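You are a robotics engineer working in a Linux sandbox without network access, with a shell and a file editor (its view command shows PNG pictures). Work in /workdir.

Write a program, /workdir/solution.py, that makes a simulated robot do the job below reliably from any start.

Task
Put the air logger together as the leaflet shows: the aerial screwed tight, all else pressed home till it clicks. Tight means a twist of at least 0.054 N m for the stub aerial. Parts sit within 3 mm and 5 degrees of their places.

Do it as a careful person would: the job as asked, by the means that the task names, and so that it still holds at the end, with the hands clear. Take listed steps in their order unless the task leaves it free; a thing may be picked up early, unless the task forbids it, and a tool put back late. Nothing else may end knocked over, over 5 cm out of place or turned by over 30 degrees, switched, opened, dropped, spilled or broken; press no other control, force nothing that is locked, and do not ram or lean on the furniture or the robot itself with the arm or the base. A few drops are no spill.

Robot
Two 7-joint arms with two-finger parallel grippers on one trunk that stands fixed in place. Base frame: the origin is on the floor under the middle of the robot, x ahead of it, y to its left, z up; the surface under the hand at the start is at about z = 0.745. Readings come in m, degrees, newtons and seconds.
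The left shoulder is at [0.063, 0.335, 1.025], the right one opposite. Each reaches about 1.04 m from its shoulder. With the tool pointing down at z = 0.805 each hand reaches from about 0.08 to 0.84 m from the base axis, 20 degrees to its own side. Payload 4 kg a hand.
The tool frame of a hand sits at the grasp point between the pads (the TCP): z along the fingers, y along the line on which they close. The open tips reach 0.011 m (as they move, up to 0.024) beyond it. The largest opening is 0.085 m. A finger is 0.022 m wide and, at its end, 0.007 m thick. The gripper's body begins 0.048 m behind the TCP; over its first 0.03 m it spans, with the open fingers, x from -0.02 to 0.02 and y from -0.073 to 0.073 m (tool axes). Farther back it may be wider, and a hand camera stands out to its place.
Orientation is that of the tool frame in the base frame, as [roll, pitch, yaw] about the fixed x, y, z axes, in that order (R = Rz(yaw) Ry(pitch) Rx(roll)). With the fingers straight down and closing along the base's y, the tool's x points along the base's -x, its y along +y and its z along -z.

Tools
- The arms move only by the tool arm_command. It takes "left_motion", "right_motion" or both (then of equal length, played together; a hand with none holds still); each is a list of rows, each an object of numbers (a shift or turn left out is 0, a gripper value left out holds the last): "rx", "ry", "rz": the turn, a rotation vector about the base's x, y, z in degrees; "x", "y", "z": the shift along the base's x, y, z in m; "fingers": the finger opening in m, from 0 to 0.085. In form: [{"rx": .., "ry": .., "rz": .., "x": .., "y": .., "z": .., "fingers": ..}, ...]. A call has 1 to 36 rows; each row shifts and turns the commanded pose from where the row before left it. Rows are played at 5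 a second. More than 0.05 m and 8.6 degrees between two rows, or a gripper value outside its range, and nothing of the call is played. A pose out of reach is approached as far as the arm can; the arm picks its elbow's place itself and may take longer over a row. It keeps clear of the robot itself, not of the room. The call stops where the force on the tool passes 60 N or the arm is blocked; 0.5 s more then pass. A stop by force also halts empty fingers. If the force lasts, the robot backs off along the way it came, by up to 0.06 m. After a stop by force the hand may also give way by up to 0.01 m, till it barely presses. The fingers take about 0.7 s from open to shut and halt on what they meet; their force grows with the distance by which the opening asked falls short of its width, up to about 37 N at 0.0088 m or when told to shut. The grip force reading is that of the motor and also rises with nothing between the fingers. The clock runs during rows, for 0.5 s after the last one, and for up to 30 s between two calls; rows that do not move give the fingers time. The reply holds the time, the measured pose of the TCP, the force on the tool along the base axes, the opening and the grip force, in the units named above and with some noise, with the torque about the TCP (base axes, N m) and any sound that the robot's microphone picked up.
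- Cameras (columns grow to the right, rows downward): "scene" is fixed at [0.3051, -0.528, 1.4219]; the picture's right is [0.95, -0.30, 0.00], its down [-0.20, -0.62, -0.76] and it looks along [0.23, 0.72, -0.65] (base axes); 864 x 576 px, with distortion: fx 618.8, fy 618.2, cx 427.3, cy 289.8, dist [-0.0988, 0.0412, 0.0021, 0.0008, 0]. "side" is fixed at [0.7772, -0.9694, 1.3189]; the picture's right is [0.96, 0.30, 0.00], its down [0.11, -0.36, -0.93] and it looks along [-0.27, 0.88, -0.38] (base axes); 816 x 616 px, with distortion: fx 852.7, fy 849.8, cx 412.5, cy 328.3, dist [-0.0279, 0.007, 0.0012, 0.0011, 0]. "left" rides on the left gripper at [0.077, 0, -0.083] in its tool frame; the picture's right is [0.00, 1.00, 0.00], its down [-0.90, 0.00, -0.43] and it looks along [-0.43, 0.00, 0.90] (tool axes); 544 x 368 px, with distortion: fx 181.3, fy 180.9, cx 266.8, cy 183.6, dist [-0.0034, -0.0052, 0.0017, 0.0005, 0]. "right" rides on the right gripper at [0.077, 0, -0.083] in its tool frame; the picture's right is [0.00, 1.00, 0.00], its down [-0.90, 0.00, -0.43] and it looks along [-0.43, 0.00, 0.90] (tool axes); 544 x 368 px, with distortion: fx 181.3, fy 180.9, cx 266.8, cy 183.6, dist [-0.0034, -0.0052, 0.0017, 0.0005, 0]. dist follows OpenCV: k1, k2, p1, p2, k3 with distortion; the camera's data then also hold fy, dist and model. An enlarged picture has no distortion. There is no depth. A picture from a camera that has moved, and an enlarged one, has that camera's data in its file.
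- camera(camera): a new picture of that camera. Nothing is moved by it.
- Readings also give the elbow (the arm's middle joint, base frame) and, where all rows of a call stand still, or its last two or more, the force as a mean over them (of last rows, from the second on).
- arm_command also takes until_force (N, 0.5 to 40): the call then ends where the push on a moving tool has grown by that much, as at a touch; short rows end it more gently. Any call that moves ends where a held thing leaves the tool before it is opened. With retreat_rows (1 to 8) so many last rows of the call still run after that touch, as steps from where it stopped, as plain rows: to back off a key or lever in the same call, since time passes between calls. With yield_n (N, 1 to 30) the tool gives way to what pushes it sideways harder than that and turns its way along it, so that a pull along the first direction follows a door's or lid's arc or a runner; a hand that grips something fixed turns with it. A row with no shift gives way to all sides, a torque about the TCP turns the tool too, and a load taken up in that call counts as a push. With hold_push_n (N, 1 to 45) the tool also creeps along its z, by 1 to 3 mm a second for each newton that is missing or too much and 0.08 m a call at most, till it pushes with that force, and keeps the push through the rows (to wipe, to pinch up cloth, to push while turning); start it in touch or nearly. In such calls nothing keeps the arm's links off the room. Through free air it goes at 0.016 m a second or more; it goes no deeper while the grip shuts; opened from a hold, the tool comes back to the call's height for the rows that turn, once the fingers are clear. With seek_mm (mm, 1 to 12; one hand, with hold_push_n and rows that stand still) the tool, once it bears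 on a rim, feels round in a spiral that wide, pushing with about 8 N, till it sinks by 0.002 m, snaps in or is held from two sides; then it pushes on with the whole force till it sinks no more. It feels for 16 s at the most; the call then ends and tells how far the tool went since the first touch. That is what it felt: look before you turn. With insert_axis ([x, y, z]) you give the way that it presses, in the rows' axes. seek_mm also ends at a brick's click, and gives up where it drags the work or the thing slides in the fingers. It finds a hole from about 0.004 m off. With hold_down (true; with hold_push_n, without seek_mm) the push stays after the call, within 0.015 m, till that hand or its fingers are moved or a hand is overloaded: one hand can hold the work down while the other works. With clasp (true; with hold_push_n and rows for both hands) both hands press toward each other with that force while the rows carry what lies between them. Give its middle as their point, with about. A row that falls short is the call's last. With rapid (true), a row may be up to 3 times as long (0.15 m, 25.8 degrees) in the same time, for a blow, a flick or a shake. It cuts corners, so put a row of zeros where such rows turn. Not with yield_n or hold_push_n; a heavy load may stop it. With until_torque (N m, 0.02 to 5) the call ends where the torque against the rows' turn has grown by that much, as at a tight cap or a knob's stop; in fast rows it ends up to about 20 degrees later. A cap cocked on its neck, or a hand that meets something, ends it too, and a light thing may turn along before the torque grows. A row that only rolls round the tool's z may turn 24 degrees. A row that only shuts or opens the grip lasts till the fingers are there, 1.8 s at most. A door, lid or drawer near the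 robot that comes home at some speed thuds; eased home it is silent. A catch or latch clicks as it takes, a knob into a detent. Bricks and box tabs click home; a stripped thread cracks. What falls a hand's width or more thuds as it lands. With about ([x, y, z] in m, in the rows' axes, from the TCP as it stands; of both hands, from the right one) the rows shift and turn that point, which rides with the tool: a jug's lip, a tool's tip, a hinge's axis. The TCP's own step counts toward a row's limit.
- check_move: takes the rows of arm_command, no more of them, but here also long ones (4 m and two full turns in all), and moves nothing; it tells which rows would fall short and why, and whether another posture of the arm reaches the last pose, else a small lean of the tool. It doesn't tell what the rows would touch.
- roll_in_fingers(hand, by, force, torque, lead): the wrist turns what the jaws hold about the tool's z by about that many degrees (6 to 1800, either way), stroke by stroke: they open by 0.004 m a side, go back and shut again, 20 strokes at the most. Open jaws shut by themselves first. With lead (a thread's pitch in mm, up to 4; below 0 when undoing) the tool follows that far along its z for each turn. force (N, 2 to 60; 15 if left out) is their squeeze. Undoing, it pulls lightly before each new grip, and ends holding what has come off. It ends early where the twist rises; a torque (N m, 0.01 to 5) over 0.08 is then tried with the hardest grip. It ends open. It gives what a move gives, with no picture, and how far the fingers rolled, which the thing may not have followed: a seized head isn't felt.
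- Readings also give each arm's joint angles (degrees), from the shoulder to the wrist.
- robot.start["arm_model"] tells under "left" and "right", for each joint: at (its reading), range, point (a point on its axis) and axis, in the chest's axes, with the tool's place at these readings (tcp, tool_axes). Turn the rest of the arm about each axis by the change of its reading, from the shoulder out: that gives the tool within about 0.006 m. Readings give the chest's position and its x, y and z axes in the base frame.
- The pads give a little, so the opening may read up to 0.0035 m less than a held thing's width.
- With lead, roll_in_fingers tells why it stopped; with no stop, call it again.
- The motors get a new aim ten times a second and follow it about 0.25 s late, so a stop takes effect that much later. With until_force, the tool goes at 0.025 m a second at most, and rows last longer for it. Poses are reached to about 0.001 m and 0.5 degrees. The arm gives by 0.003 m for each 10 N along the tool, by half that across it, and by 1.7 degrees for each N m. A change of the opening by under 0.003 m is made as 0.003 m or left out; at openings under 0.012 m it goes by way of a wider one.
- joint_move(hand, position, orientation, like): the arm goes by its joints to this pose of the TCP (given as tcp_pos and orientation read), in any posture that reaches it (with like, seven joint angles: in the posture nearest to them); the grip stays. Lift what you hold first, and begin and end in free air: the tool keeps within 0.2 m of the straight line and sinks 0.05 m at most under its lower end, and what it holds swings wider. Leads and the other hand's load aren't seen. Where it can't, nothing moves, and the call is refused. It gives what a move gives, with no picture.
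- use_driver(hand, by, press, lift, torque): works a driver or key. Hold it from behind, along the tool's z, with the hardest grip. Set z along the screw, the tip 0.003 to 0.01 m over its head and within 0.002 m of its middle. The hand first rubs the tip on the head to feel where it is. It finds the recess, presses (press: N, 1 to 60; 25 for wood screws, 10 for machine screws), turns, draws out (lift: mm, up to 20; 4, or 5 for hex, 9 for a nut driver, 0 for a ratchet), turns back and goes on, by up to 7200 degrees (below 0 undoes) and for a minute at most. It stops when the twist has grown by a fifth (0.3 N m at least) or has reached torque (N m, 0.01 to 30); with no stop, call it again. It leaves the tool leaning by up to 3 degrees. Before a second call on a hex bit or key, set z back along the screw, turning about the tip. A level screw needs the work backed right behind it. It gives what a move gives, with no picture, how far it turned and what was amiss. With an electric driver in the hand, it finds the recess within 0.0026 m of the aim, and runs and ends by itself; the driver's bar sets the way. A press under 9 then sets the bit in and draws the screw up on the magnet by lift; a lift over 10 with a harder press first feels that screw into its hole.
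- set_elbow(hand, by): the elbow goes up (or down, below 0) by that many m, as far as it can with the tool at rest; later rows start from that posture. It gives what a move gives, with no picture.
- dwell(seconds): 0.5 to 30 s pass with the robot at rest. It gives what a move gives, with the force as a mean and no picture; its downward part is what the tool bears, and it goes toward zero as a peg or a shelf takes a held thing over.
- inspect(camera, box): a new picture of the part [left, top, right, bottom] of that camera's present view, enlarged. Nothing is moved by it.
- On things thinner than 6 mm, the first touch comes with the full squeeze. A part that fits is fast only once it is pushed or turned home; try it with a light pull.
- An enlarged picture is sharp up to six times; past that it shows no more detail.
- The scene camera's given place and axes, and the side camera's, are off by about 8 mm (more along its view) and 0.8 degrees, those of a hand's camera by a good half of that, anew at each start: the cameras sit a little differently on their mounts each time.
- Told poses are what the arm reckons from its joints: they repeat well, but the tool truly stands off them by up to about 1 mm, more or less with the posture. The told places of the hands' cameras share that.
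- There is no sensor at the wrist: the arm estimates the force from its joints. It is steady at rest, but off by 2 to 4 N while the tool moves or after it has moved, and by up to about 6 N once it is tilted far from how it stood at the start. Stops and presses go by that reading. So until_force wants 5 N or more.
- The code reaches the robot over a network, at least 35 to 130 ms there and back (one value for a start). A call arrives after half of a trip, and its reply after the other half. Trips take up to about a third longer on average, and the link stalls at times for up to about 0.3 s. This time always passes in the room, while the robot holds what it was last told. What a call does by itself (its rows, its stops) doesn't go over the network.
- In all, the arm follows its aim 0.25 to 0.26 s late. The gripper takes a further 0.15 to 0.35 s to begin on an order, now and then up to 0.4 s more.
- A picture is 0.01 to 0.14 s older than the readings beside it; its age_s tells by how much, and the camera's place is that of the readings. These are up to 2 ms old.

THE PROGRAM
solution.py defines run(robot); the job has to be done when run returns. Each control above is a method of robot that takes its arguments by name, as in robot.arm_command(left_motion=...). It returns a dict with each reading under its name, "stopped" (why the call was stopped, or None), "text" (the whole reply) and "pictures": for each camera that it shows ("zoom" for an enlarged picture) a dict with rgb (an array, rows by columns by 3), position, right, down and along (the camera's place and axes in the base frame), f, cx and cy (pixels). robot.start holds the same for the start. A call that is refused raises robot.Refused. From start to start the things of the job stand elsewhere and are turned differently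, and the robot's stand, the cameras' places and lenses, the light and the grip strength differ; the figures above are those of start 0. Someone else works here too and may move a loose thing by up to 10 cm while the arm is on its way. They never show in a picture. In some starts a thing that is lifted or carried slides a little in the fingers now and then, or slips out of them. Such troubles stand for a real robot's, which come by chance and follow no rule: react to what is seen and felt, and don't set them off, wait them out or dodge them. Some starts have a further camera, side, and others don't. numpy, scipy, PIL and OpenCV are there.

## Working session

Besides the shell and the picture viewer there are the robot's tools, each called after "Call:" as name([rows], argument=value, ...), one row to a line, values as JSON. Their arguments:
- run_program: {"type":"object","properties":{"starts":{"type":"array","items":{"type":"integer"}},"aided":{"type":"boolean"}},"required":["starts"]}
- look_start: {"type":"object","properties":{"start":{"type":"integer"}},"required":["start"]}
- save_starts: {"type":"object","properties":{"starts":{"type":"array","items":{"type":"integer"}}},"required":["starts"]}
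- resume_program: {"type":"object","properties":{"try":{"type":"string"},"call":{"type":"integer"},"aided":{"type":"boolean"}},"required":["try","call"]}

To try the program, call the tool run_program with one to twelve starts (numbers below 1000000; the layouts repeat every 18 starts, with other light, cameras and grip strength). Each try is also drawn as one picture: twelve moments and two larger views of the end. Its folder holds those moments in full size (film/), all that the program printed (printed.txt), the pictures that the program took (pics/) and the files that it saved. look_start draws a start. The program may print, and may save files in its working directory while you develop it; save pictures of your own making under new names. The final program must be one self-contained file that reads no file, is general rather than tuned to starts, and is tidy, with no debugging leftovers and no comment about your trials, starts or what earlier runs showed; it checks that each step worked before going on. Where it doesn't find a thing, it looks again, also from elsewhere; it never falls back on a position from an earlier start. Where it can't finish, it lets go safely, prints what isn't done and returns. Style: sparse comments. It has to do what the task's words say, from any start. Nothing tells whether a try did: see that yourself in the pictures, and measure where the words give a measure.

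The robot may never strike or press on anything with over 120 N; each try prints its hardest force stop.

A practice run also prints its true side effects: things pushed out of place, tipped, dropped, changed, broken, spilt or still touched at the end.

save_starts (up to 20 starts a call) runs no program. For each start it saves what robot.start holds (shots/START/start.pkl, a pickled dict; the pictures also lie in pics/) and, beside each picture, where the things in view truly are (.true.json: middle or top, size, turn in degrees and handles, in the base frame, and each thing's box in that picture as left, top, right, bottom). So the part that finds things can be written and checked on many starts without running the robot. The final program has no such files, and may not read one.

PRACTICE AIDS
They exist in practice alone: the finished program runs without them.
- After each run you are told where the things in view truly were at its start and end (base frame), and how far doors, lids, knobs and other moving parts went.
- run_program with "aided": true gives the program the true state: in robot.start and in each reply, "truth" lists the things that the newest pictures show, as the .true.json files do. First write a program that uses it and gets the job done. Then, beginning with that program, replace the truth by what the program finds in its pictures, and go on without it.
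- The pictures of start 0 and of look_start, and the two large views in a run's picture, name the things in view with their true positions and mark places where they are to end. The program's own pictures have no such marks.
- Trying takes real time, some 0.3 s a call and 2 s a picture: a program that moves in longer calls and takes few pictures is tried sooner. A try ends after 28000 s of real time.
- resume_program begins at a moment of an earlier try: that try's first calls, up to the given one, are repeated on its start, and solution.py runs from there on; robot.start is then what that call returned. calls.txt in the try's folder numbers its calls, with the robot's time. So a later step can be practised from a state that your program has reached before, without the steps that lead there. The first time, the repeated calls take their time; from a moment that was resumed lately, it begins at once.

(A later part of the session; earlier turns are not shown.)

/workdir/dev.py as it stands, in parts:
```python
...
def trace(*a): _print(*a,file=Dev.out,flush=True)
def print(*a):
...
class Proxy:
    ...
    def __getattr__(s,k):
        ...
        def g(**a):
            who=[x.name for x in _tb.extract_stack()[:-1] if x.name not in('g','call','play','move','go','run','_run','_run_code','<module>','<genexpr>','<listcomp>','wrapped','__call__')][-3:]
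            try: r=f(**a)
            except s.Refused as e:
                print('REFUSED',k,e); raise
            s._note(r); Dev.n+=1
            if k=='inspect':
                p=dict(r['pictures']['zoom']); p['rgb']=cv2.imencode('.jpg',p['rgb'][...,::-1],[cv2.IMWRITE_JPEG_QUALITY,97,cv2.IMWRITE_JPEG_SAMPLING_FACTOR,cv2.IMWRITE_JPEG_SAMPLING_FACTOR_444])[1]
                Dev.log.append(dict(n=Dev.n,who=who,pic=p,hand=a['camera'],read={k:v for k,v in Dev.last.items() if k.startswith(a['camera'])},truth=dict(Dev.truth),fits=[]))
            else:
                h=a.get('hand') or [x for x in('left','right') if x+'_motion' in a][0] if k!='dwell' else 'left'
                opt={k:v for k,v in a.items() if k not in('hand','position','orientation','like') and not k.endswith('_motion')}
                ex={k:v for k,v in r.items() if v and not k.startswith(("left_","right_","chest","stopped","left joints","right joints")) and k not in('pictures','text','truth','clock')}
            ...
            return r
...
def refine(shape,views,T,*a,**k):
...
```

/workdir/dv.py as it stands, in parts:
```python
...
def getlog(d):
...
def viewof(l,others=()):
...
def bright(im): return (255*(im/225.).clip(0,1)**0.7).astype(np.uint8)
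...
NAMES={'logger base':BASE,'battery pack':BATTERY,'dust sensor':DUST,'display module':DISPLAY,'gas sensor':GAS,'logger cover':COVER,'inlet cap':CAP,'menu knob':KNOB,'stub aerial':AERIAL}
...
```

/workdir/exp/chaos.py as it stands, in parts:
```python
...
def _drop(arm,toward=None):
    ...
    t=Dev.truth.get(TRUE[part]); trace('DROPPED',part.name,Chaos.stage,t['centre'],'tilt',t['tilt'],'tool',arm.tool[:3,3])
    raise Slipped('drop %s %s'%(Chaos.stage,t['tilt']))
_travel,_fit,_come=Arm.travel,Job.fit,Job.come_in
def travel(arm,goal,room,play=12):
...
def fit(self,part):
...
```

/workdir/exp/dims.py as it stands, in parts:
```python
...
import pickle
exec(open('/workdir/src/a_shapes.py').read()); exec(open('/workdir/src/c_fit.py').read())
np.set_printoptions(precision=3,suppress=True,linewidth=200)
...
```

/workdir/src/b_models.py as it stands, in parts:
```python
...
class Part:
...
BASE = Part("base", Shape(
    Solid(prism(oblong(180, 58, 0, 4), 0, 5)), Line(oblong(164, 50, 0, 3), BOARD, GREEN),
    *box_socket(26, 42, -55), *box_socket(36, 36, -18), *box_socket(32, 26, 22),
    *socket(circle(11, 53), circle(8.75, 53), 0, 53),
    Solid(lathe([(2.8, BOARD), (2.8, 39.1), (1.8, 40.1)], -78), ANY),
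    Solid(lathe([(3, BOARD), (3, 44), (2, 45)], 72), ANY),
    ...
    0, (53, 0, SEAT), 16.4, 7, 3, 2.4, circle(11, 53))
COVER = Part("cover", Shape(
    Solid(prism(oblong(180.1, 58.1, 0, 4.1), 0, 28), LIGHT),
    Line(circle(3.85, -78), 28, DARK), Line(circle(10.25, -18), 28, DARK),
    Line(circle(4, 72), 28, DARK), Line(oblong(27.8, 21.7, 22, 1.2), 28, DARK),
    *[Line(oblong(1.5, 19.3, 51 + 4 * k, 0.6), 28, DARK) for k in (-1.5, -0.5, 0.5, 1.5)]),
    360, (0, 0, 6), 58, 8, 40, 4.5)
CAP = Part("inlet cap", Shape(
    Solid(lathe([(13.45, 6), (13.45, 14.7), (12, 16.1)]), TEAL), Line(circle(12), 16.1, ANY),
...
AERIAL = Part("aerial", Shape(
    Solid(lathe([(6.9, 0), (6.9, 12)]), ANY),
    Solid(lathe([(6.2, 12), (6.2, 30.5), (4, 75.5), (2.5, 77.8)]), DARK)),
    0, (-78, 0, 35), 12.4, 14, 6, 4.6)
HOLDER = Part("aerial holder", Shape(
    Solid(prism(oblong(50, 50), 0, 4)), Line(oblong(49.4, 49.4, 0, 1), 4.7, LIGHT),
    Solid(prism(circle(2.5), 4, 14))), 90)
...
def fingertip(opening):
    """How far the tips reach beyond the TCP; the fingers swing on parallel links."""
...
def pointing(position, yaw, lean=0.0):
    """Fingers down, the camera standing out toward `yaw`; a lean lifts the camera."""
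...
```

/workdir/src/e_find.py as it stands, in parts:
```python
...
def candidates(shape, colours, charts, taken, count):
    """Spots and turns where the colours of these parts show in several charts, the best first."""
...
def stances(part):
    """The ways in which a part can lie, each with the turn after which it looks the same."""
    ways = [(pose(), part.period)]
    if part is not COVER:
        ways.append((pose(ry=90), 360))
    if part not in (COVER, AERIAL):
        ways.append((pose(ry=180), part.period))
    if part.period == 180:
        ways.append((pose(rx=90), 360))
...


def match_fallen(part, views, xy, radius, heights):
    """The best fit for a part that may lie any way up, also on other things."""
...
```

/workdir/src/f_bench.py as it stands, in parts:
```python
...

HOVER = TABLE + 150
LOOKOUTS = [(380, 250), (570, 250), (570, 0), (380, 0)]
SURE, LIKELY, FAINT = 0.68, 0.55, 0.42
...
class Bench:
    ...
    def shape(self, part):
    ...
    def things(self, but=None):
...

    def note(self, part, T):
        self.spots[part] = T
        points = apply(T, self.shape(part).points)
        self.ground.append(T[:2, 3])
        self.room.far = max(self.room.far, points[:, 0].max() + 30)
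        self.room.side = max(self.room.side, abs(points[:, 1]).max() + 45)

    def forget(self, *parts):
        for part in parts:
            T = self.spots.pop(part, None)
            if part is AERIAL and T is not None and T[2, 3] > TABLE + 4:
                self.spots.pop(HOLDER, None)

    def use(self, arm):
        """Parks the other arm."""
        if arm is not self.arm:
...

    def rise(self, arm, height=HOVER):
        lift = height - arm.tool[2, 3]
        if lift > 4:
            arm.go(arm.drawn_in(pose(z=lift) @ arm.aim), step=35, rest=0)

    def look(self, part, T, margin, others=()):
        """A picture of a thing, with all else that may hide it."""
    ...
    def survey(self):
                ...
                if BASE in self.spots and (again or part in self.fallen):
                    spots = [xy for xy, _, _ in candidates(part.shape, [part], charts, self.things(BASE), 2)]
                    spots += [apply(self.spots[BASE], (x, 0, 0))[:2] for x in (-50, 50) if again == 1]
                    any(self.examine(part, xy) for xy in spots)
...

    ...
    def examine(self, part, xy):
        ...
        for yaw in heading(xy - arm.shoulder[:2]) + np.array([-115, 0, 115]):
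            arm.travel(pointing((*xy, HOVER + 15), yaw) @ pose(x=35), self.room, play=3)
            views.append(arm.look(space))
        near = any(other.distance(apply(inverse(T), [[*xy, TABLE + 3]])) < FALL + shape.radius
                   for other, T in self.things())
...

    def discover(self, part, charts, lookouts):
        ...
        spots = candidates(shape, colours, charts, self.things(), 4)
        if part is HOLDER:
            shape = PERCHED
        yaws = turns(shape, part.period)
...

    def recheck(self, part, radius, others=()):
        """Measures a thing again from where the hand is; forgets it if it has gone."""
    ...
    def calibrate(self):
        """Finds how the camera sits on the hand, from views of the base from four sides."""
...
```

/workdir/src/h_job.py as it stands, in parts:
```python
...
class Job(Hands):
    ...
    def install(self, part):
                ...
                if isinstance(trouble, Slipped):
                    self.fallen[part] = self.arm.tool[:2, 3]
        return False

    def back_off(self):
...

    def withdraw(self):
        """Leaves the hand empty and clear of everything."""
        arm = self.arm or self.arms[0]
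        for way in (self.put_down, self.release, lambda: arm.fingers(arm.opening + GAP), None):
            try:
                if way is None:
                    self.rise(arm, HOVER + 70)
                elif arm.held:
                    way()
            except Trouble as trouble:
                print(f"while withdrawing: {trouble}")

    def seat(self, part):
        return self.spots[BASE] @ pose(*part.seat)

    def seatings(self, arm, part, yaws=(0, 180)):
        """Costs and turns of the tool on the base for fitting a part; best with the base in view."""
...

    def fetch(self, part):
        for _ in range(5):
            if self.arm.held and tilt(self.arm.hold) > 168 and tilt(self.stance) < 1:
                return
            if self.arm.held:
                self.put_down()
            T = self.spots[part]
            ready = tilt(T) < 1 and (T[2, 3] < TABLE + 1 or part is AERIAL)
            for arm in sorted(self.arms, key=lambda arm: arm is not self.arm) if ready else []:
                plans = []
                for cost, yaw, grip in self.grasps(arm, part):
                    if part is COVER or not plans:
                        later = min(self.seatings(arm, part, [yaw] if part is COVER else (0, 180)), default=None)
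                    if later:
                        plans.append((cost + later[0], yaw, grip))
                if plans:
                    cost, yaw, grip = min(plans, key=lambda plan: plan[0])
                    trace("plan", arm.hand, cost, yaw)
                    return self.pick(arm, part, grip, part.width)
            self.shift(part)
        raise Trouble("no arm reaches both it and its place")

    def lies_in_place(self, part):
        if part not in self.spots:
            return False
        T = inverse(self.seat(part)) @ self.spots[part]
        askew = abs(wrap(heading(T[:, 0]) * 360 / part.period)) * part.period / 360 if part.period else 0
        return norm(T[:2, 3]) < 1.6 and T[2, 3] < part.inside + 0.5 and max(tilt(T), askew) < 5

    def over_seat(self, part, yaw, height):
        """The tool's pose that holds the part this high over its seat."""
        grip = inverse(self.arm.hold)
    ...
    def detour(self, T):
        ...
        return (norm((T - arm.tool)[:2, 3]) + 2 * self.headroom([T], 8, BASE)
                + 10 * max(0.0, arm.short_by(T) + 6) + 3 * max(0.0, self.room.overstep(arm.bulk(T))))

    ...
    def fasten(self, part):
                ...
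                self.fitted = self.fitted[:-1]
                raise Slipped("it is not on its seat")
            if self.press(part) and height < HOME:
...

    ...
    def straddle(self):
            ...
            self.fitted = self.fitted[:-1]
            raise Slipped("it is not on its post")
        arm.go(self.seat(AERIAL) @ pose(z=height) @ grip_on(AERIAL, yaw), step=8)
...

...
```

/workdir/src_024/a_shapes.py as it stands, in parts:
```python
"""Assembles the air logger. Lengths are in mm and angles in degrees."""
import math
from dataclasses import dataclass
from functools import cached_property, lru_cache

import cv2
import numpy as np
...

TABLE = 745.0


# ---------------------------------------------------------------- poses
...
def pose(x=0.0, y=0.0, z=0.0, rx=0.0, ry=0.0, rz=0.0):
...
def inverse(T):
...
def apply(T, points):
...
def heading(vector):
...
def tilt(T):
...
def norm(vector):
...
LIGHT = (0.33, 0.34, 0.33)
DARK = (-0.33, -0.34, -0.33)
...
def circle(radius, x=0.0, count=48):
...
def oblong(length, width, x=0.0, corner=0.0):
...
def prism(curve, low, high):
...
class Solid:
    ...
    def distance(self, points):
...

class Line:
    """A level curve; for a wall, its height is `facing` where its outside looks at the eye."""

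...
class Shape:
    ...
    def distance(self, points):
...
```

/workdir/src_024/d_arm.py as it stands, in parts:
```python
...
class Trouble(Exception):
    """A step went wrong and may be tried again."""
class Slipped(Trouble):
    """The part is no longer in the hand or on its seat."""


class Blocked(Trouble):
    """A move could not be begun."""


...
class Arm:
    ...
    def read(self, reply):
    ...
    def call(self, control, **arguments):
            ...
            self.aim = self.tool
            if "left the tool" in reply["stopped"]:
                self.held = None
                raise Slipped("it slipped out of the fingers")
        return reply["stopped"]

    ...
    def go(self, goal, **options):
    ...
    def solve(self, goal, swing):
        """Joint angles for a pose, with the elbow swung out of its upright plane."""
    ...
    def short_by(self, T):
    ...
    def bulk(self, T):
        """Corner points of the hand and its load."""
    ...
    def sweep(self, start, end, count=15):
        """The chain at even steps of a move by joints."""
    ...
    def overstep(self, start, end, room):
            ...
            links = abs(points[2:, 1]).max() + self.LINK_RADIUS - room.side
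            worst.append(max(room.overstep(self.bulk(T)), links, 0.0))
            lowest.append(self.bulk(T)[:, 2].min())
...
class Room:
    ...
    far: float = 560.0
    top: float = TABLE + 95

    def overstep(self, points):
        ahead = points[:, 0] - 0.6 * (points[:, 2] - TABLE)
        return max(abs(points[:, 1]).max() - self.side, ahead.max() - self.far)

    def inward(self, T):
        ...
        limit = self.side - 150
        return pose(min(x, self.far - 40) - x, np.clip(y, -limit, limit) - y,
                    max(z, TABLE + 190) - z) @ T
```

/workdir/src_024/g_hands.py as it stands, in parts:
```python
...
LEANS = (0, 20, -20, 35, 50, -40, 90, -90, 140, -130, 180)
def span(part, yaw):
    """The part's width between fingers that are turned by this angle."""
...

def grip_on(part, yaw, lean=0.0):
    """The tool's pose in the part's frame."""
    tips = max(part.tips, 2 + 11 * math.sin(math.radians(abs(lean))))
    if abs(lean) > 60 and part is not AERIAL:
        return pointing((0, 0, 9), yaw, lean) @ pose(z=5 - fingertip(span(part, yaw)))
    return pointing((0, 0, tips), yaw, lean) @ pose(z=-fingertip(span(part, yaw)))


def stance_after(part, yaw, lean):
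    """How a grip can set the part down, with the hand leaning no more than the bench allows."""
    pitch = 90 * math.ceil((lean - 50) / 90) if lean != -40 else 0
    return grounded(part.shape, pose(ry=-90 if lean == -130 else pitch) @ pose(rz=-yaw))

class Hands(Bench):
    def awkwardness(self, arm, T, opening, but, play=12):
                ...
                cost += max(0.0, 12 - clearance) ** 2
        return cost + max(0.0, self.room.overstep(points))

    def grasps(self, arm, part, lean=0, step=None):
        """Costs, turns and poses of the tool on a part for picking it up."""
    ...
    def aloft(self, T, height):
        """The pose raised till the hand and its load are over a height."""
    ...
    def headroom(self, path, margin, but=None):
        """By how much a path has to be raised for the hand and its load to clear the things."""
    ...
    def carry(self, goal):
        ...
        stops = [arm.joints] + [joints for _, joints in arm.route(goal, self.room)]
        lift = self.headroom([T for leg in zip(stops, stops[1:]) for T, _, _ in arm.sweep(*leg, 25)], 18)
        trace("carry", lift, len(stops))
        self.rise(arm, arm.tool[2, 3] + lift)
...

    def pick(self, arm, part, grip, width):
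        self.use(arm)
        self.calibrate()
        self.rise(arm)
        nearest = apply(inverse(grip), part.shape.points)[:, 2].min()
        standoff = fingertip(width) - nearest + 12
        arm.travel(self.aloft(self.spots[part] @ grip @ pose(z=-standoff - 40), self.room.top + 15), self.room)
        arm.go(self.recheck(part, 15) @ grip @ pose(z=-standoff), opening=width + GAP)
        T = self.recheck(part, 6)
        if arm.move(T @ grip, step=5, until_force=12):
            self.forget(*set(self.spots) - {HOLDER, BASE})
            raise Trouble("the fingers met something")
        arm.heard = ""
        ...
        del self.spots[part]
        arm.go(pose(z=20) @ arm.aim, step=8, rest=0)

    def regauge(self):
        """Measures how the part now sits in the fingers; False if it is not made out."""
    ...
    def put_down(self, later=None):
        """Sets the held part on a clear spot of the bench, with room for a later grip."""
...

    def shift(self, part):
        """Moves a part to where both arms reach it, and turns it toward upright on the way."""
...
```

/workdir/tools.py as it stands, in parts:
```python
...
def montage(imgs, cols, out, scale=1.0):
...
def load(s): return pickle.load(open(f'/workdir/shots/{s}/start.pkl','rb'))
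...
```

```bash
cd /workdir; grep -n -B14 -A6 -m1 'REFUSED' runs/026_start16/trace.txt | cut -c1-210; echo; grep -n -B8 -A3 -m1 'fingers met something' runs/026_start0/trace.txt | cut -c1-260;  grep 'DROPPED gas' runs/026_start0/trace.txt; echo; grep -n -B12 -A3 -m1 'grip missed' runs/026_start14/trace.txt | cut -c1-230
```

```text
369-DONE gas sensor ['snap'] 0.77 height [ 0.    0.11 -0.03] seat err [ 0.01 -0.07  0.4 ] tilt 0
370-plan right 2.201944557956797 0
371-  [323] 675s use/rise l [379.2 220.6 895.3] [-179.9, -0.2, -90.3] o=23.9 F=[1.2, -0.3, -0.8]    
372-  [324] 679s travel/travel l [ 240.2  390.1 1060.4] [179.9, -0.2, 0.0] o=23.9 F=[-0.9, 0.9, -0.5]  q=[  9 -18  19 118   6  80   8]  
373-  [325] 686s travel/travel r [378.1 166.7 960.1] [-179.8, 0.0, -62.1] o=85.1 F=[0.8, -0.1, 1.5]  q=[  66   42   19   61  -13   78 -111]  
374-calib view 0.75 [373.93 167.93 746.41  -0.21  -0.32  89.45]
375-  [327] 692s travel/travel r [378.2 166.2 889.9] [179.8, 0.1, 17.9] o=85.1 F=[1.2, -0.1, 1.3]  q=[ 66  46  17  67 -13  69 -31]  
376-calib view 0.73 [377.14 163.09 746.07  -0.37   0.54  89.45]
377-  [329] 699s travel/travel r [378.4 167.  960. ] [-179.7, 0.1, 97.6] o=85.1 F=[0.8, 0.8, 1.0]  q=[ 65  43  16  60 -11  79  47]  
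378-calib view 0.71 [382.24 164.35 746.17   0.01  -0.05  89.26]
379-  [331] 705s travel/travel r [378.2 166.7 889.7] [-180.0, 0.0, 177.9] o=85.1 F=[1.9, -0.7, 2.1]  q=[ 66  46  18  68 -14  68 130]  
380-calib view 0.74 [381.36 169.93 746.14   0.16  -0.71  89.31]
381-calib [-1.69 -1.78 -0.02  0.27 -0.33 -0.15] [378.5  166.89 745.     0.01  -0.01  89.34] 0.2856794202759065
382-  [333] 707s pick/rise r [378.  166.5 895.4] [-180.0, 0.0, 177.9] o=85.1 F=[-0.4, -0.7, -1.0]    
383:PRINT REFUSED joint_move it found no way there; nothing moved
384-PRINT cover: the robot refused a move (it found no way there; nothing moved)
385-  [334] 708s back_off/fingers r [377.9 166.4 895. ] [-180.0, 0.0, 177.9] o=85.1 F=[-0.4, -0.6, -1.0]    
386-plan right 2.201944557956797 0
387-PRINT REFUSED joint_move it found no way there; nothing moved
388-PRINT cover: the robot refused a move (it found no way there; nothing moved)
389-  [335] 709s back_off/fingers r [377.9 166.4 895.1] [-180.0, 0.0, 177.9] o=85.1 F=[-0.4, -0.7, -1.0]    

370-fallen (0.81, 1) (0.81, 1) (0.81, 1) (0.81, 1) (0.81, 1) (0.81, 1) (0.81, 1) (0.81, 1)
371-examine gas sensor [724. 214.] 0.81 [728.27 220.05 744.71   0.54  -0.43   1.14] tilt 1 true-est [-0.2  -0.97  0.24] tilt 0
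372-plan left -19.893028791251645 300
373-  [338] 880s travel/travel l [728.5 219.9 871.7] [-179.9, 0.2, -6.5] o=68.0 F=[0.1, 1.0, -0.1]  q=[ 14  61  18  38 -16  82   3]  
374-recheck gas sensor 0.82 [728.3  220.   745.     0.    -0.    55.41] [ 0.11 -0.1   1.99] true-est [-0.3  -1.   -0.05] tilt 0
375-  [340] 882s fetch/pick l [728.7 219.9 799.9] [-179.9, -0.4, -4.7] o=30.9 F=[-1.0, 0.0, 2.1]    
376-recheck gas sensor 0.75 [728.85 219.88 745.     0.    -0.    56.87] [ 0.22 -0.52  1.46] true-est [-0.85 -0.88 -0.05] tilt 0
377-  [342] 884s fetch/pick l [730.9 218.8 791.4] [-179.5, -3.2, -3.8] o=30.9 F=[-1.3, 0.2, 0.8] {'until_force': 12}  STOP stopped in row 6 (left hand): the force on the tool changed by as much as was asked; the commanded pose now li 
378:PRINT gas sensor: the fingers met something
379-  [343] 885s back_off/fingers l [731.1 218.7 791.2] [-179.5, -3.2, -3.8] o=38.9 F=[-1.6, 0.3, 1.3]    
380-  [344] 886s back_off/rise l [730.4 219.  894.6] [-179.6, -2.5, -3.7] o=38.9 F=[0.6, -0.3, -0.5]    
381-  [345] 890s travel/travel l [ 379.6  250.  1040.1] [179.8, 0.0, -0.2] o=38.9 F=[1.8, 0.4, -0.7]  q=[ 31   4  19 104  -1  72 -12]  
DROPPED gas sensor carry [0.728, 0.219, 0.754] tilt 0 tool [602.7 194.2 893.7]

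515-  [457] 1030s travel/travel l [522.1 117.2 909.8] [179.9, 0.2, -25.0] o=68.0 F=[-0.2, -1.2, -1.0]  q=[ 36  35  18  86 -12  62  10]  
516-  [459] 1036s travel/travel l [490.6 166.6 910.1] [179.8, -0.1, 89.9] o=68.0 F=[0.9, -2.5, -0.7]  q=[  34   29   20   96  -12   57 -100]  
517-fallen (0.72, 93) (0.72, 93) (0.27, 31) (0.27, 23) (0.25, 24) (0.23, 7) (0.2, 7)
518-examine aerial [490.3 131.9] 0.72 [500.41  84.44 752.78 -85.58  60.65  80.03] tilt 93 true-est [ 0.82 -1.31  0.34] tilt 93
519-shift left 90 180 4.593746997057589
520-  [461] 1049s travel/travel l [494.4 101.8 871.9] [179.9, 3.0, 108.2] o=68.0 F=[1.8, -0.1, 0.2]  q=[  40   34   21   96  -18   51 -120]  
521-recheck aerial 0.58 [500.68  84.43 753.11 -57.38 -79.63 -54.34] [-0.01  0.25 -0.  ] true-est [ 0.61 -1.27  0.01] tilt 93
522-  [463] 1051s shift/pick l [495.5 100.3 795.2] [179.9, 3.0, 108.2] o=26.9 F=[1.3, -2.4, 0.9]    
523-recheck aerial 0.58 [500.16  84.72 753.11 -57.53 -79.56 -54.48] [ 0.02 -0.4   0.01] true-est [ 1.   -1.61  0.01] tilt 93
524-  [465] 1053s shift/pick l [495.1  99.3 776.6] [179.9, 3.0, 108.2] o=26.9 F=[-0.4, -1.7, 1.5] {'until_force': 12}   
525-  [466] 1054s pick/fingers l [495.6  99.2 777.8] [179.9, 3.0, 108.2] o=9.6 F=[-0.8, -1.4, 3.5]    
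526-  [467] 1055s pick/fingers l [495.3  99.1 776.8] [179.9, 3.0, 108.2] o=26.4 F=[-0.1, -1.6, 0.7]    
527:PRINT aerial: the grip missed
528-  [468] 1057s back_off/fingers l [495.3  99.  776.9] [179.9, 3.0, 108.2] o=34.4 F=[-0.1, -1.5, 0.7]    
529-  [469] 1058s back_off/rise l [495.2  99.2 894.9] [179.9, 3.0, 108.2] o=34.4 F=[1.4, -2.8, -0.8]    
530-  [470] 1064s travel/travel l [ 380.   249.7 1039.7] [180.0, 0.0, 0.3] o=34.4 F=[1.2, -2.8, -1.4]  q=[ 31   4  19 104  -1  72 -12]  
```

```bash
cd /workdir; python - <<'E'
import json,glob,numpy as np
for s in range(18):
    T={}
    for f in glob.glob(f'shots/{s}/**/*.true.json',recursive=True):
        d=json.load(open(f)); d=d if isinstance(d,list) else d.get('things',d)
        for x in d: T[x['name']]=x
    L=T.get('air logger leaflet')
    if s==0: print(L)
    far=0
    for n,x in T.items():
        if n in('logger base','battery pack','dust sensor','display module','gas sensor','logger cover','inlet cap','menu knob','aerial holder'):
            a=np.radians(x['yaw']); sz=x['size']; far=max(far,x['centre'][0]+abs(np.cos(a))*sz[0]/2+abs(np.sin(a))*sz[1]/2)
    print(s,round(far,3),L and (L['centre'],L['yaw'],round(L['centre'][0]-far,3)))
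E
```

```text
{'name': 'air logger leaflet', 'centre': [0.844, 0.129, 0.878], 'size': [0.42, 0.193, 0.265], 'yaw': -84.0, 'tilt': 0, 'foot_top_z': [0.745, 1.01], 'box': [37, 225, 270, 395]}
0 0.706 ([0.844, 0.129, 0.878], -84.0, np.float64(0.138))
1 0.596 None
2 0.652 ([0.803, 0.13, 0.878], -96.0, np.float64(0.151))
3 0.59 ([0.757, 0.23, 0.878], -101.0, np.float64(0.167))
4 0.648 None
5 0.659 None
6 0.679 None
7 0.767 None
8 0.689 None
9 0.524 ([0.729, 0.023, 0.878], -88.0, np.float64(0.205))
10 0.657 None
11 0.638 ([0.788, 0.208, 0.878], -87.0, np.float64(0.15))
12 0.655 ([0.796, 0.084, 0.878], -94.0, np.float64(0.141))
13 0.605 ([0.735, 0.21, 0.878], -87.0, np.float64(0.13))
14 0.619 ([0.747, 0.189, 0.878], -89.0, np.float64(0.128))
15 0.637 None
16 0.553 ([0.717, 0.201, 0.878], -90.0, np.float64(0.164))
17 0.559 ([0.692, 0.137, 0.878], -89.0, np.float64(0.133))
```

View /workdir/start0/pics/000_side.png

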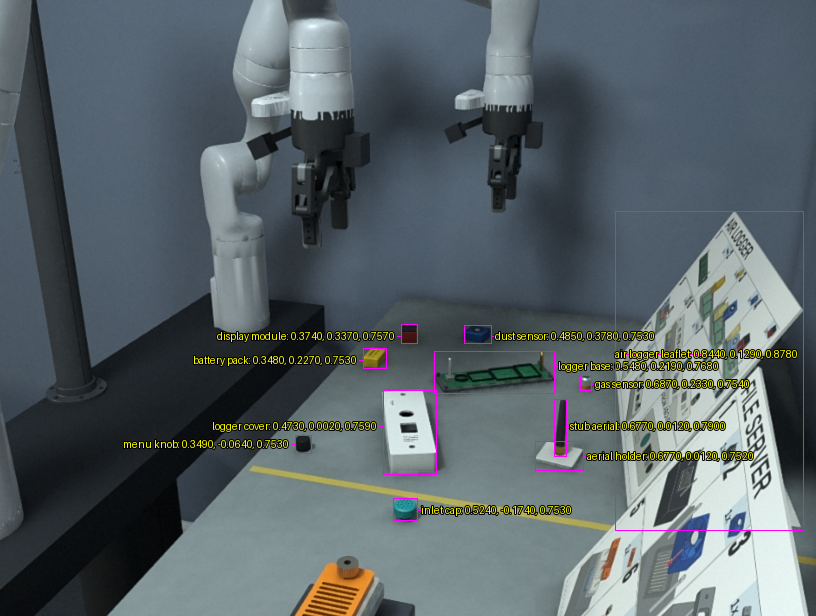

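```bash
cd /workdir; cat > exp/off.py <<'E'
import sys; sys.path.insert(0,'/workdir')
from dv import *
import json,re
class Fake:
    Refused=KeyError
    def __init__(s,k): s.start=pickle.load(open(f'/workdir/shots/{k}/start.pkl','rb'))
def layout(k):
    T={}
    for f in glob.glob(f'/workdir/shots/{k}/**/*.true.json',recursive=True):
        d=json.load(open(f)); d=d if isinstance(d,list) else d.get('things',d)
        for x in d: T[x['name']]=x
    return T
def job(k):
    j=Job(Fake(k)); T=layout(k)
    for n,p in {**NAMES,'aerial holder':HOLDER}.items():
        if n in T: j.note(p,pose(*np.array(T[n]['centre'][:2])*1000,TABLE+6*(p is AERIAL),rz=T[n]['yaw']))
        else: print('missing',k,n)
    j.arm=j.arms[0]
    return j
E
python - <<'E'
import sys; sys.path.insert(0,'/workdir/exp')
from off import *
j=job(16); a=j.arms[0]; print(a.range.T); a.joints=np.array([9,-18,19,118,6,80,8.])
for q in ([9,-18,19,118,6,80,8.],[49,30,17,113,-14,39,-12]):
  a.joints=np.array(q)
  print(list((round(c,1),y) for c,y,g in j.grasps(a,COVER)),list(j.seatings(a,COVER)))
  for y in(0,180):
    T=j.spots[COVER]@grip_on(COVER,y); print(y,apply(T,a.wrist),a.short_by(T),[a.solve(T,s) for s in a.SWINGS[:3]])
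E
grep -E 'travel l' runs/026_start16/trace.txt | tail -12 | cut -c1-170
```

```text
[[-175. -126. -175.    2. -175. -117. -175.]
 [ 175.  126.  175.  145.  175.  117.  175.]]
[] [(np.float64(0.0), 0), (np.float64(0.0), 180)]
0 [ 308.08  317.9  1081.74] -463.73141401595615 [array([ 17.63,  29.66,  20.  , 143.43, -49.54,  12.84,  45.77]), array([ 28.47,  32.06,  35.  , 143.82, -63.87,  19.82,  61.7 ]), array([  6.31,  28.9 ,   5.  , 142.99, -16.39,   8.55,  11.31])]
180 [ 307.92  318.1  1081.74] -463.9024944143856 [array([  17.63,   29.66,   20.  ,  143.45,  -49.58,   12.84, -134.19]), array([  28.48,   32.06,   35.  ,  143.83,  -63.9 ,   19.81, -118.27]), array([   6.31,   28.89,    5.  ,  143.01,  -16.41,    8.54, -168.67])]
[] [(np.float64(0.0), 0), (np.float64(0.0), 180)]
0 [ 308.08  317.9  1081.74] -463.73141401595615 [array([ 17.63,  29.66,  20.  , 143.43, -49.54,  12.84,  45.77]), array([ 28.47,  32.06,  35.  , 143.82, -63.87,  19.82,  61.7 ]), array([  6.31,  28.9 ,   5.  , 142.99, -16.39,   8.55,  11.31])]
180 [ 307.92  318.1  1081.74] -463.9024944143856 [array([  17.63,   29.66,   20.  ,  143.45,  -49.58,   12.84, -134.19]), array([  28.48,   32.06,   35.  ,  143.83,  -63.9 ,   19.81, -118.27]), array([   6.31,   28.89,    5.  ,  143.01,  -16.41,    8.54, -168.67])]
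  [251] 531s travel/travel l [ 570.4    0.4 1040.1] [179.9, -0.1, -0.1] o=68.0 F=[-1.5, -1.8, 0.7]  q=[ 40  44  20  42 -14  95 -26]  
  [253] 535s travel/travel l [ 380.1    0.3 1039.6] [-179.8, -0.1, -0.1] o=68.0 F=[-0.2, -1.0, 1.3]  q=[ 60  22  21  82  -8  78 -38]  
  [255] 544s travel/travel l [509.3 246.6 910. ] [179.9, -0.2, -122.0] o=68.0 F=[-0.2, -1.0, -0.9]  q=[ 22  28  16  97 -10  57 120]  
  [257] 550s travel/travel l [563.  271.7 910. ] [179.9, -0.1, -7.3] o=68.0 F=[0.5, -2.3, 0.4]  q=[ 19  34  20  87 -13  61  11]  
  [259] 557s travel/travel l [518.  309.3 909.7] [179.9, 0.1, 107.8] o=68.0 F=[-2.7, -0.4, 2.0]  q=[ 17  29  21  97 -12  57 -99]  
  [261] 580s travel/travel l [535.  272.8 871.7] [179.9, 1.3, -22.2] o=68.0 F=[-0.9, -1.0, 0.0]  q=[ 18  35  18  94 -12  55  26]  
  [270] 593s travel/travel l [400.7 -10.5 829.9] [-179.9, 0.2, -90.4] o=16.3 F=[1.9, -1.3, 0.3]  q=[ 56  38  17  97 -14  47  57]  
  [279] 606s travel/travel l [400.6 -65.8 879.6] [179.9, 39.9, -90.1] o=30.4 F=[-0.3, -1.0, -0.2]  q=[ 66  66  19  41   6 108  38]  
  [288] 626s travel/travel l [398.9 -18.7 829.3] [178.0, -50.2, 91.4] o=16.0 F=[-0.2, 0.6, 2.6]  q=[  67   70   19   48   11  105 -145]  
  [297] 644s travel/travel l [400.2  -0.4 878.9] [-179.8, 0.1, -45.1] o=30.0 F=[-0.3, -1.1, 0.5]  q=[ 57  33  20  96 -13  54  13]  
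  [306] 656s travel/travel l [435.4 218.7 833.3] [180.0, 0.0, -90.3] o=16.3 F=[-0.5, -2.5, -0.2]  q=[ 29  29  18 115 -14  38  88]  
  [324] 679s travel/travel l [ 240.2  390.1 1060.4] [179.9, -0.2, 0.0] o=23.9 F=[-0.9, 0.9, -0.5]  q=[  9 -18  19 118   6  80   8]  
```

```bash
cd /workdir; grep -n -A14 'DROPPED cover' runs/026_start1/trace.txt | cut -c1-130 | grep -v fallen | head -20; grep -n 'examine cover' runs/026_start1/trace.txt | head -3 | cut -c1-200; python - <<'E'
from dv import *
ims=[]
for d in('026_start1','026_start7'):
    L=getlog('runs/'+d)
    ex=[l for l in L if 'examine' in l['who'] and l['fits'] and abs(l['fits'][0]['size'][0]-180.1)<1]
    print([l['n'] for l in ex[:7]]); ims+=[bright(l['pic']['rgb']) for l in ex[3:6]]
montage(ims,3,'pics/m.png',0.95)
E
```

```text
334:DROPPED cover base [0.333, 0.087, 0.759] tilt 180 tool [404.9  77.9 888.1]
335-PRINT cover: drop base 180
336-  [287] 594s back_off/fingers l [405.   77.9 888.2] [179.9, 0.0, 88.4] o=68.3 F=[-1.2, -1.8, 0.8]    
337-  [288] 594s back_off/rise l [404.9  78.5 895.4] [179.9, 0.0, 88.4] o=68.3 F=[-1.1, -1.5, 1.0]    
338-  [289] 607s travel/travel l [374.3  61.1 910.2] [-179.9, -0.1, -150.2] o=68.3 F=[-0.7, -0.6, 0.5]  q=[-125  -25 -156  104  -1
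339-  [291] 613s travel/travel l [433.5  57.2 909.9] [179.8, 0.1, -35.4] o=68.3 F=[-1.9, -0.6, 0.4]  q=[-129  -31 -152   94  -16  
340-  [293] 620s travel/travel l [411.1 112.5 909.7] [-179.9, 0.0, 79.7] o=68.3 F=[-1.3, -0.6, 0.7]  q=[-130  -26 -150  104  -15  
342-examine cover [404.9  77.9] 0.16 [412.03 100.68 745.65   3.77   2.63  95.35] tilt 4 true-est [-80.02 -13.55  -0.62] tilt 180
343-  [295] 655s travel/travel l [ 379.8  250.  1039.8] [179.9, 0.1, -0.1] o=68.3 F=[0.5, -1.6, -0.2]  q=[-141   -6 -148  103   -3
344-  [297] 657s travel/travel l [ 570.1  250.  1039.9] [-179.8, -0.1, 0.2] o=68.3 F=[-1.2, 0.3, 1.1]  q=[-158  -31 -151   68  -14
345-  [299] 660s travel/travel l [ 569.6    0.  1040.3] [-179.7, -0.2, 0.2] o=68.3 F=[-2.1, -0.9, 0.4]  q=[-141  -46 -154   41  -1
346-  [301] 662s travel/travel l [ 380.2   -0.1 1039.9] [179.8, 0.1, -0.2] o=68.3 F=[-1.5, -1.5, 0.7]  q=[-118  -23 -151   80  -12
347-  [303] 672s travel/travel l [299.3  94.  910.1] [180.0, -0.2, -153.1] o=68.3 F=[-0.3, -1.0, -0.2]  q=[-119  -16 -154  118   -
348-  [305] 679s travel/travel l [356.9  88.4 909.5] [179.9, 0.0, -38.2] o=68.3 F=[-0.9, -0.3, 0.9]  q=[-124  -22 -152  110  -13  
342:examine cover [404.9  77.9] 0.16 [412.03 100.68 745.65   3.77   2.63  95.35] tilt 4 true-est [-80.02 -13.55  -0.62] tilt 180
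351:examine cover [330. 110.] 0.53 [333.76  86.91 745.2   -0.74  -0.58  86.96] tilt 1 true-est [-0.55  0.06 -0.2 ] tilt 180
356:examine cover [698. 226.] 0.2 [ 726.02  194.72  751.68    6.93    0.84 -100.29] tilt 6 true-est [-392.   -106.63   -6.6 ] tilt 180
[290, 292, 294, 304, 306, 308, 310]
[305, 307, 309, 332, 334, 336, 346]
```

View /workdir/pics/m.png

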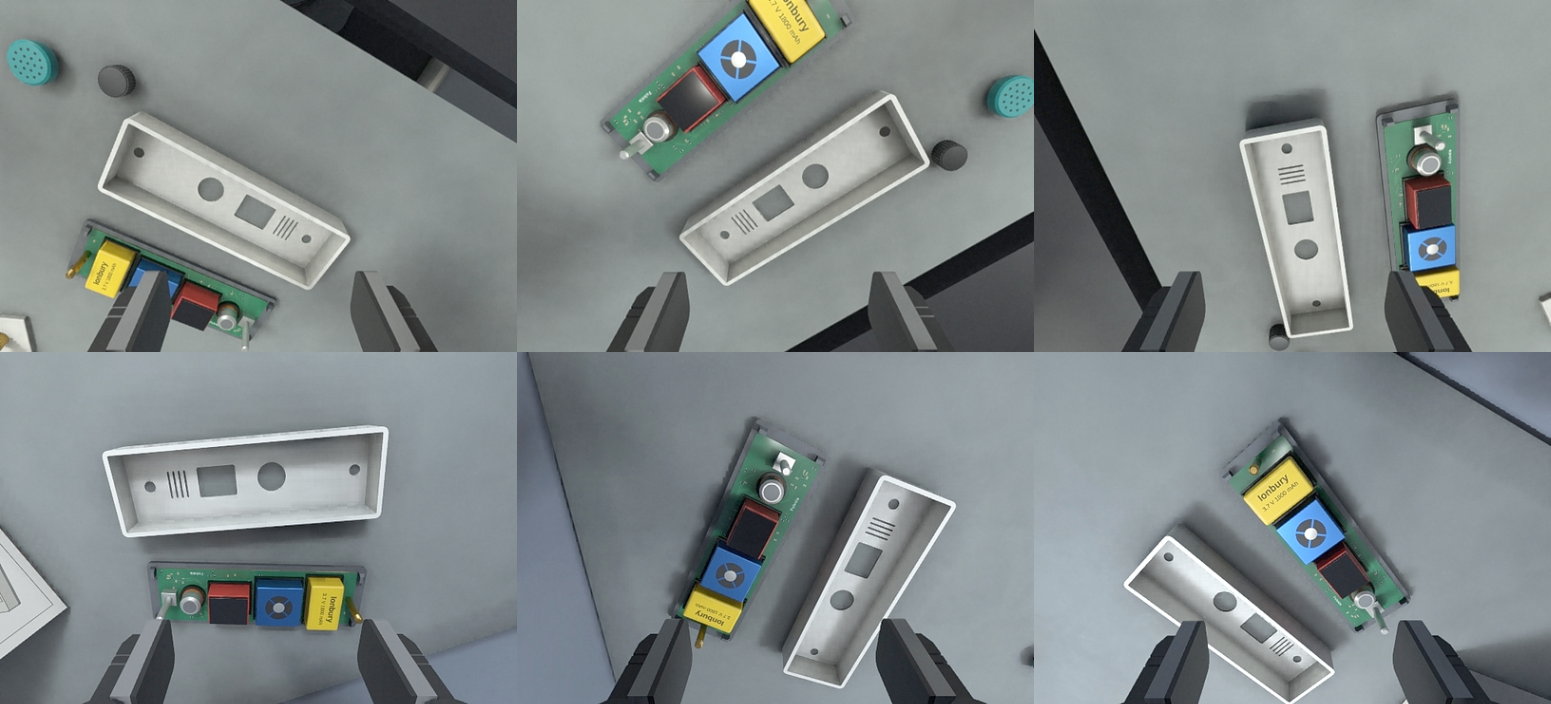

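```bash
cd /workdir; cat > ed.py <<'E'
def sub(f,a,b,n=1):
    s=open('/workdir/src/'+f).read(); assert s.count(a)==n,(f,a,s.count(a)); open('/workdir/src/'+f,'w').write(s.replace(a,b))
def between(f,a,b,new):
    s=open('/workdir/src/'+f).read(); i=s.index(a); j=s.index(b,i) if b else len(s); open('/workdir/src/'+f,'w').write(s[:i]+new+s[j:])
E
python - <<'E'
from ed import *
sub('a_shapes.py','''class Line:
''','''class Shell(Solid):
    """A solid that is open underneath."""

    def hides(self, points, eye, margin):
        hidden = super().hides(points, eye, margin)
        if eye[2] < 0:
            mouth = points + (eye - points) * (points[:, 2:] / (points[:, 2:] - eye[2]))
            hidden &= (self.distance(mouth + [0, 0, 5]) > -2) | (self.distance(points) > -1)
        return hidden


class Line:
''')
between('b_models.py','COVER = Part(','CAP = Part(','''HOLES = [circle(3.85, -78), circle(10.25, -18), circle(4, 72), oblong(27.8, 21.7, 22, 1.2),
         *[oblong(1.5, 19.3, 51 + 4 * k, 0.6) for k in (-1.5, -0.5, 0.5, 1.5)]]
COVER = Part("cover", Shape(
    Shell(prism(oblong(180.1, 58.1, 0, 4.1), 0, 28), LIGHT), Line(oblong(176, 54, 0, 2), 0, DARK),
    *[Line(hole, z, DARK) for hole in HOLES for z in (28, 26.5)]),
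    360, (0, 0, 6), 58, 8, 40, 4.5)
''')
between('e_find.py','    ways = [(pose(), part.period)]','    if part.period == 180:','''    ways = [(pose(), part.period)]
    if part is not COVER:
        ways.append((pose(ry=90), 360))
    if part is not AERIAL:
        ways.append((pose(ry=180), part.period))
''')
sub('d_arm.py','''    """The part is no longer in the hand or on its seat."""
''','''    """The part is no longer in the hand or on its seat."""

    def __init__(self, part, why):
        super().__init__(why)
        self.part = part
''')
sub('d_arm.py','''            if "left the tool" in reply["stopped"]:
                self.held = None
                raise Slipped("it slipped out of the fingers")
''','''            if "left the tool" in reply["stopped"] and self.held:
                part, self.held = self.held, None
                raise Slipped(part, "it slipped out of the fingers")
''')
sub('d_arm.py','''    def overstep(self, points):
        ahead = points[:, 0] - 0.6 * (points[:, 2] - TABLE)
        return max(abs(points[:, 1]).max() - self.side, ahead.max() - self.far)
''','''    def beyond(self, points):
        """How far points lie behind the plane in which the leaflet may lean."""
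        return max(0.0, (points[:, 0] - 0.6 * (points[:, 2] - TABLE)).max() - self.far)

    def overstep(self, points):
        return max(abs(points[:, 1]).max() - self.side, 3 * self.beyond(points))
''')
sub('d_arm.py','max(room.overstep(self.bulk(T)), links, 0.0)','max(room.overstep(self.bulk(T)), links)')
sub('d_arm.py','''    top: float = TABLE + 95
''','''    top: float = HEADROOM
''')
sub('a_shapes.py','TABLE = 745.0\n','TABLE = 745.0\nHEADROOM = TABLE + 95\n')
sub('d_arm.py','min(x, self.far - 40)','min(x, self.far - 20)')
sub('d_arm.py','max(z, TABLE + 190)','max(z, self.top + 95)')
sub('f_bench.py','HOVER = TABLE + 150\n','')
between('f_bench.py','    def note(','    def use(','''    def note(self, part, T):
        self.spots[part] = T
        self.ground.append(T[:2, 3])
        points = np.vstack([apply(place, shape.points) for shape, place in self.things()])
        self.room.far = max(self.room.far, points[:, 0].max() + 8)
        self.room.side = max(self.room.side, abs(points[:, 1]).max() + 45)
        self.room.top = max(HEADROOM, points[:, 2].max() + 10)

    def forget(self, *parts):
        for part in parts:
            T, holder = self.spots.pop(part, None), self.spots.get(HOLDER)
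            if part is AERIAL and T is not None and holder is not None and norm((T - holder)[:2, 3]) < 4:
                del self.spots[HOLDER]

''')
sub('f_bench.py','''    def rise(self, arm, height=HOVER):
        lift = height - arm.tool[2, 3]
''','''    def rise(self, arm, height=None):
        lift = (height or self.room.top + 55) - arm.tool[2, 3]
''')
sub('f_bench.py','''                    spots = [xy for xy, _, _ in candidates(part.shape, [part], charts, self.things(BASE), 2)]
''','''                    found = candidates(part.shape, [part], charts, self.things(BASE), 5)
                    found.sort(key=lambda spot: max(0.0, spot[0][0] - self.room.far) / 60 - math.log(spot[2]))
                    spots = [xy for xy, _, _ in found[:2]]
''')
sub('f_bench.py','''            arm.travel(pointing((*xy, HOVER + 15), yaw) @ pose(x=35), self.room, play=3)
            views.append(arm.look(space))
''','''            T = pointing((*xy, self.room.top + 70), yaw) @ pose(x=35)
            with suppress(Blocked):
                arm.travel(pose(x=-self.room.beyond(arm.bulk(T))) @ T, self.room, play=3)
                views.append(arm.look(space))
        if len(views) < 2:
            return False
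''')
sub('a_shapes.py','import math\n','import math\nfrom contextlib import suppress\n')
sub('f_bench.py','''                    if part is HOLDER:
                        self.note(AERIAL''','''                    if part is HOLDER and refine(AERIAL.shape, [view], fit.T @ pose(z=6)).score > LIKELY:
                        self.note(AERIAL''')
between('g_hands.py','def grip_on(','def stance_after','''def grip_on(part, yaw, lean=0.0):
    """The tool's pose in the part's frame; a hand that leans far takes the cover by its end."""
    x, reach = 0.0, fingertip(span(part, yaw))
    if part is COVER and 20 < abs(lean) < 180:
        x = -64 * np.sign(lean) * math.cos(math.radians(yaw))
    if abs(lean) > 60:
        return pointing((x, 0, {AERIAL: 22, COVER: 13}.get(part, 9)), yaw, lean) @ pose(z=5 - reach)
    tips = max(part.tips, 2 + 11 * math.sin(math.radians(abs(lean))))
    return pointing((x, 0, tips), yaw, lean) @ pose(z=-reach)


''')
sub('g_hands.py','''        return cost + max(0.0, self.room.overstep(points))
''','''        across = max(0.0, -arm.side * wrist[1] - 0.6 * wrist[0])
        return cost + across + self.room.overstep(points)
''')
sub('g_hands.py','''        lift = self.headroom([T for leg in zip(stops, stops[1:]) for T, _, _ in arm.sweep(*leg, 25)], 18)
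''','''        path = [T for leg in zip(stops, stops[1:]) for T, _, _ in arm.sweep(*leg, 25)]
        lift = max([self.headroom(path, 18)] + [(self.aloft(T, TABLE + 30) - T)[2, 3] for T in path])
''')
between('g_hands.py','    def pick(','        arm.go(self.recheck(part, 15)','''    def pick(self, arm, part, grip, width):
        """Takes a part up; False if the arm can't go there."""
        standoff = fingertip(width) - apply(inverse(grip), part.shape.points)[:, 2].min() + 12
        try:
            self.use(arm)
            self.calibrate()
            self.rise(arm)
            over = self.spots[part] @ grip @ pose(z=-standoff - 40)
            arm.travel(self.aloft(over, self.room.top + 15), self.room)
        except Blocked:
            return False
''')
sub('g_hands.py','''        arm.go(pose(z=20) @ arm.aim, step=8, rest=0)
''','''        arm.go(pose(z=20) @ arm.aim, step=8, rest=0)
        return True
''')
between('g_hands.py','    def shift(',None,'''    def handy(self):
        return sorted(self.arms, key=lambda arm: arm is not self.arm)

    def shift(self, part, limit):
        """Moves a part to where both arms reach it, and turns it toward upright on the way."""
        for lean, arm in product(LEANS, self.handy()):
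            grasps = self.grasps(arm, part, lean, 90 if part.period == 180 else None)
            cost, yaw, grip = min(grasps, key=lambda grasp: grasp[0], default=(limit, 0, None))
            if cost < limit and self.pick(arm, part, grip, span(part, yaw)):
                trace("shift", arm.hand, lean, yaw, cost, part.name)
                self.stance = stance_after(part, yaw, lean)
                righting = {90: 50, 140: 50, -90: -40, -130: -40, 180: 140}.get(lean)
                self.put_down(righting and grip_on(part, yaw, righting) @ pose(z=-7))
                return True
        return False

    def make_room(self, part):
        """Moves away the loose part that lies nearest to this one."""
        skin = apply(self.spots[part], part.shape.skin)
        gaps = {other: other.shape.distance(apply(inverse(T), skin)).min()
                for other, T in self.spots.items() if other not in (part, BASE, HOLDER, AERIAL)}
        return any(self.shift(other, 60) for other in sorted(gaps, key=gaps.get) if gaps[other] < 35)
''')
sub('a_shapes.py','from functools import cached_property, lru_cache\n','from functools import cached_property, lru_cache\nfrom itertools import product\n')
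between('h_job.py','    def fetch(','    def lies_in_place','''    def fetch(self, part):
        """Gets a part upright into a hand that can seat it, by way of other spots if need be."""
        for _ in range(7):
            if self.arm.held is part and tilt(self.arm.hold) > 168 and tilt(self.stance) < 1:
                return
            if self.arm.held:
                self.put_down()
            if not (self.take(part, 60) or self.shift(part, 60) or self.make_room(part)
                    or self.take(part, 150) or self.shift(part, 150)):
                self.forget(part)
                raise Trouble("no hand can get at it")
        raise Trouble("no arm reaches both it and its place")

    def take(self, part, limit):
        T = self.spots[part]
        if tilt(T) > 1 or (T[2, 3] > TABLE + 1 and part is not AERIAL):
            return False
        for arm in self.handy():
            plans = []
            for cost, yaw, grip in self.grasps(arm, part):
                if part is COVER or not plans:
                    later = min(self.seatings(arm, part, [yaw] if part is COVER else (0, 180)), default=None)
                if later and cost < limit:
                    plans.append((cost + later[0], yaw, grip))
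            for cost, yaw, grip in sorted(plans, key=lambda plan: plan[0])[:2]:
                trace("plan", arm.hand, cost, yaw)
                if self.pick(arm, part, grip, part.width):
                    return True
        return False

''')
sub('h_job.py','self.fallen[part] = self.arm.tool[:2, 3]','self.fallen[trouble.part] = self.arm.tool[:2, 3]')
sub('h_job.py','raise Slipped("it is not on its seat")','raise Slipped(part, "it is not on its seat")')
sub('h_job.py','raise Slipped("it is not on its post")','raise Slipped(AERIAL, "it is not on its post")')
sub('h_job.py','3 * max(0.0, self.room.overstep(arm.bulk(T)))','3 * self.room.overstep(arm.bulk(T))')
between('h_job.py','    def withdraw(','    def seat(','''    def withdraw(self):
        """Leaves the hand empty and clear of everything."""
        arm = self.arm or self.arms[0]
        for way in (self.put_down, self.release, self.let_go):
            with suppress(Trouble):
                if arm.held:
                    way()
        with suppress(Trouble):
            self.back_off()
            self.rise(arm, self.room.top + 125)

''')
E
sed -i "s/raise Slipped('drop/raise Slipped(part,'drop/" exp/chaos.py
sed -i "s/print('REFUSED',k,e); raise/print('REFUSED',k,e,a.get('hand'),np.round(a.get('position',0),3),np.round(a.get('orientation',0))); raise/" dev.py
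grep -n HOVER src/*.py; python - <<'E'
import sys,time; sys.path.insert(0,'/workdir/exp')
from off import *
for d,ns,xy in(('026_start1',(304,306,308),(330,110)),('026_start7',(332,334,336),None),('026_start14',None,None)):
    L=getlog('runs/'+d)
    ex=[l for l in L if 'examine' in l['who'] and l['fits'] and abs(l['fits'][0]['size'][0]-180.1)<1]
    ex=[l for l in ex if l['n'] in ns] if ns else ex[3:6]
    t=ex[0]['truth']['logger cover']; t0=time.time()
    f=match_fallen(COVER,[viewof(l) for l in ex],np.array(t['centre'][:2])*1000+[10,15],45,(0,))
    print(d,f.score,apply(f.T,COVER.shape.middle),heading(f.T[:,0]),t['centre'],t['yaw'],time.time()-t0)
    print([round(refine(COVER.shape,[viewof(l)],f.T).score,2) for l in ex], [round(refine(COVER.shape,[viewof(l)],f.T@pose(rz=180)).score,2) for l in ex])
E
```

```text
fallen (0.53, 1) (0.53, 1) (0.53, 1) (0.53, 1) (0.53, 1) (0.53, 1) (0.53, 1) (0.53, 1)
026_start1 0.5310245310245311 [333.55  86.87 759.17] -93.03550500260677 [0.333, 0.087, 0.759] 87.0 33.14979076385498
[0.59, 0.41, 0.59] [0.57, 0.43, 0.59]
fallen (0.56, 0) (0.56, 0) (0.56, 0) (0.55, 0) (0.55, 0) (0.55, 0) (0.55, 0) (0.53, 6)
026_start7 0.5588673621460507 [595.63 272.64 758.86] -19.888917397662464 [0.596, 0.272, 0.759] -20.0 22.692750215530396
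[0.59, 0.5, 0.56] [0.59, 0.52, 0.55]
fallen (0.99, 0) (0.99, 0) (0.99, 0) (0.99, 0) (0.99, 0) (0.99, 0) (0.99, 0) (0.99, 0)
026_start14 0.9864661654135338 [409.68  94.21 758.97] -160.38314610120636 [0.41, 0.094, 0.759] -160.0 24.238890171051025
[0.99, 1.0, 0.98] [0.59, 0.59, 0.58]
```

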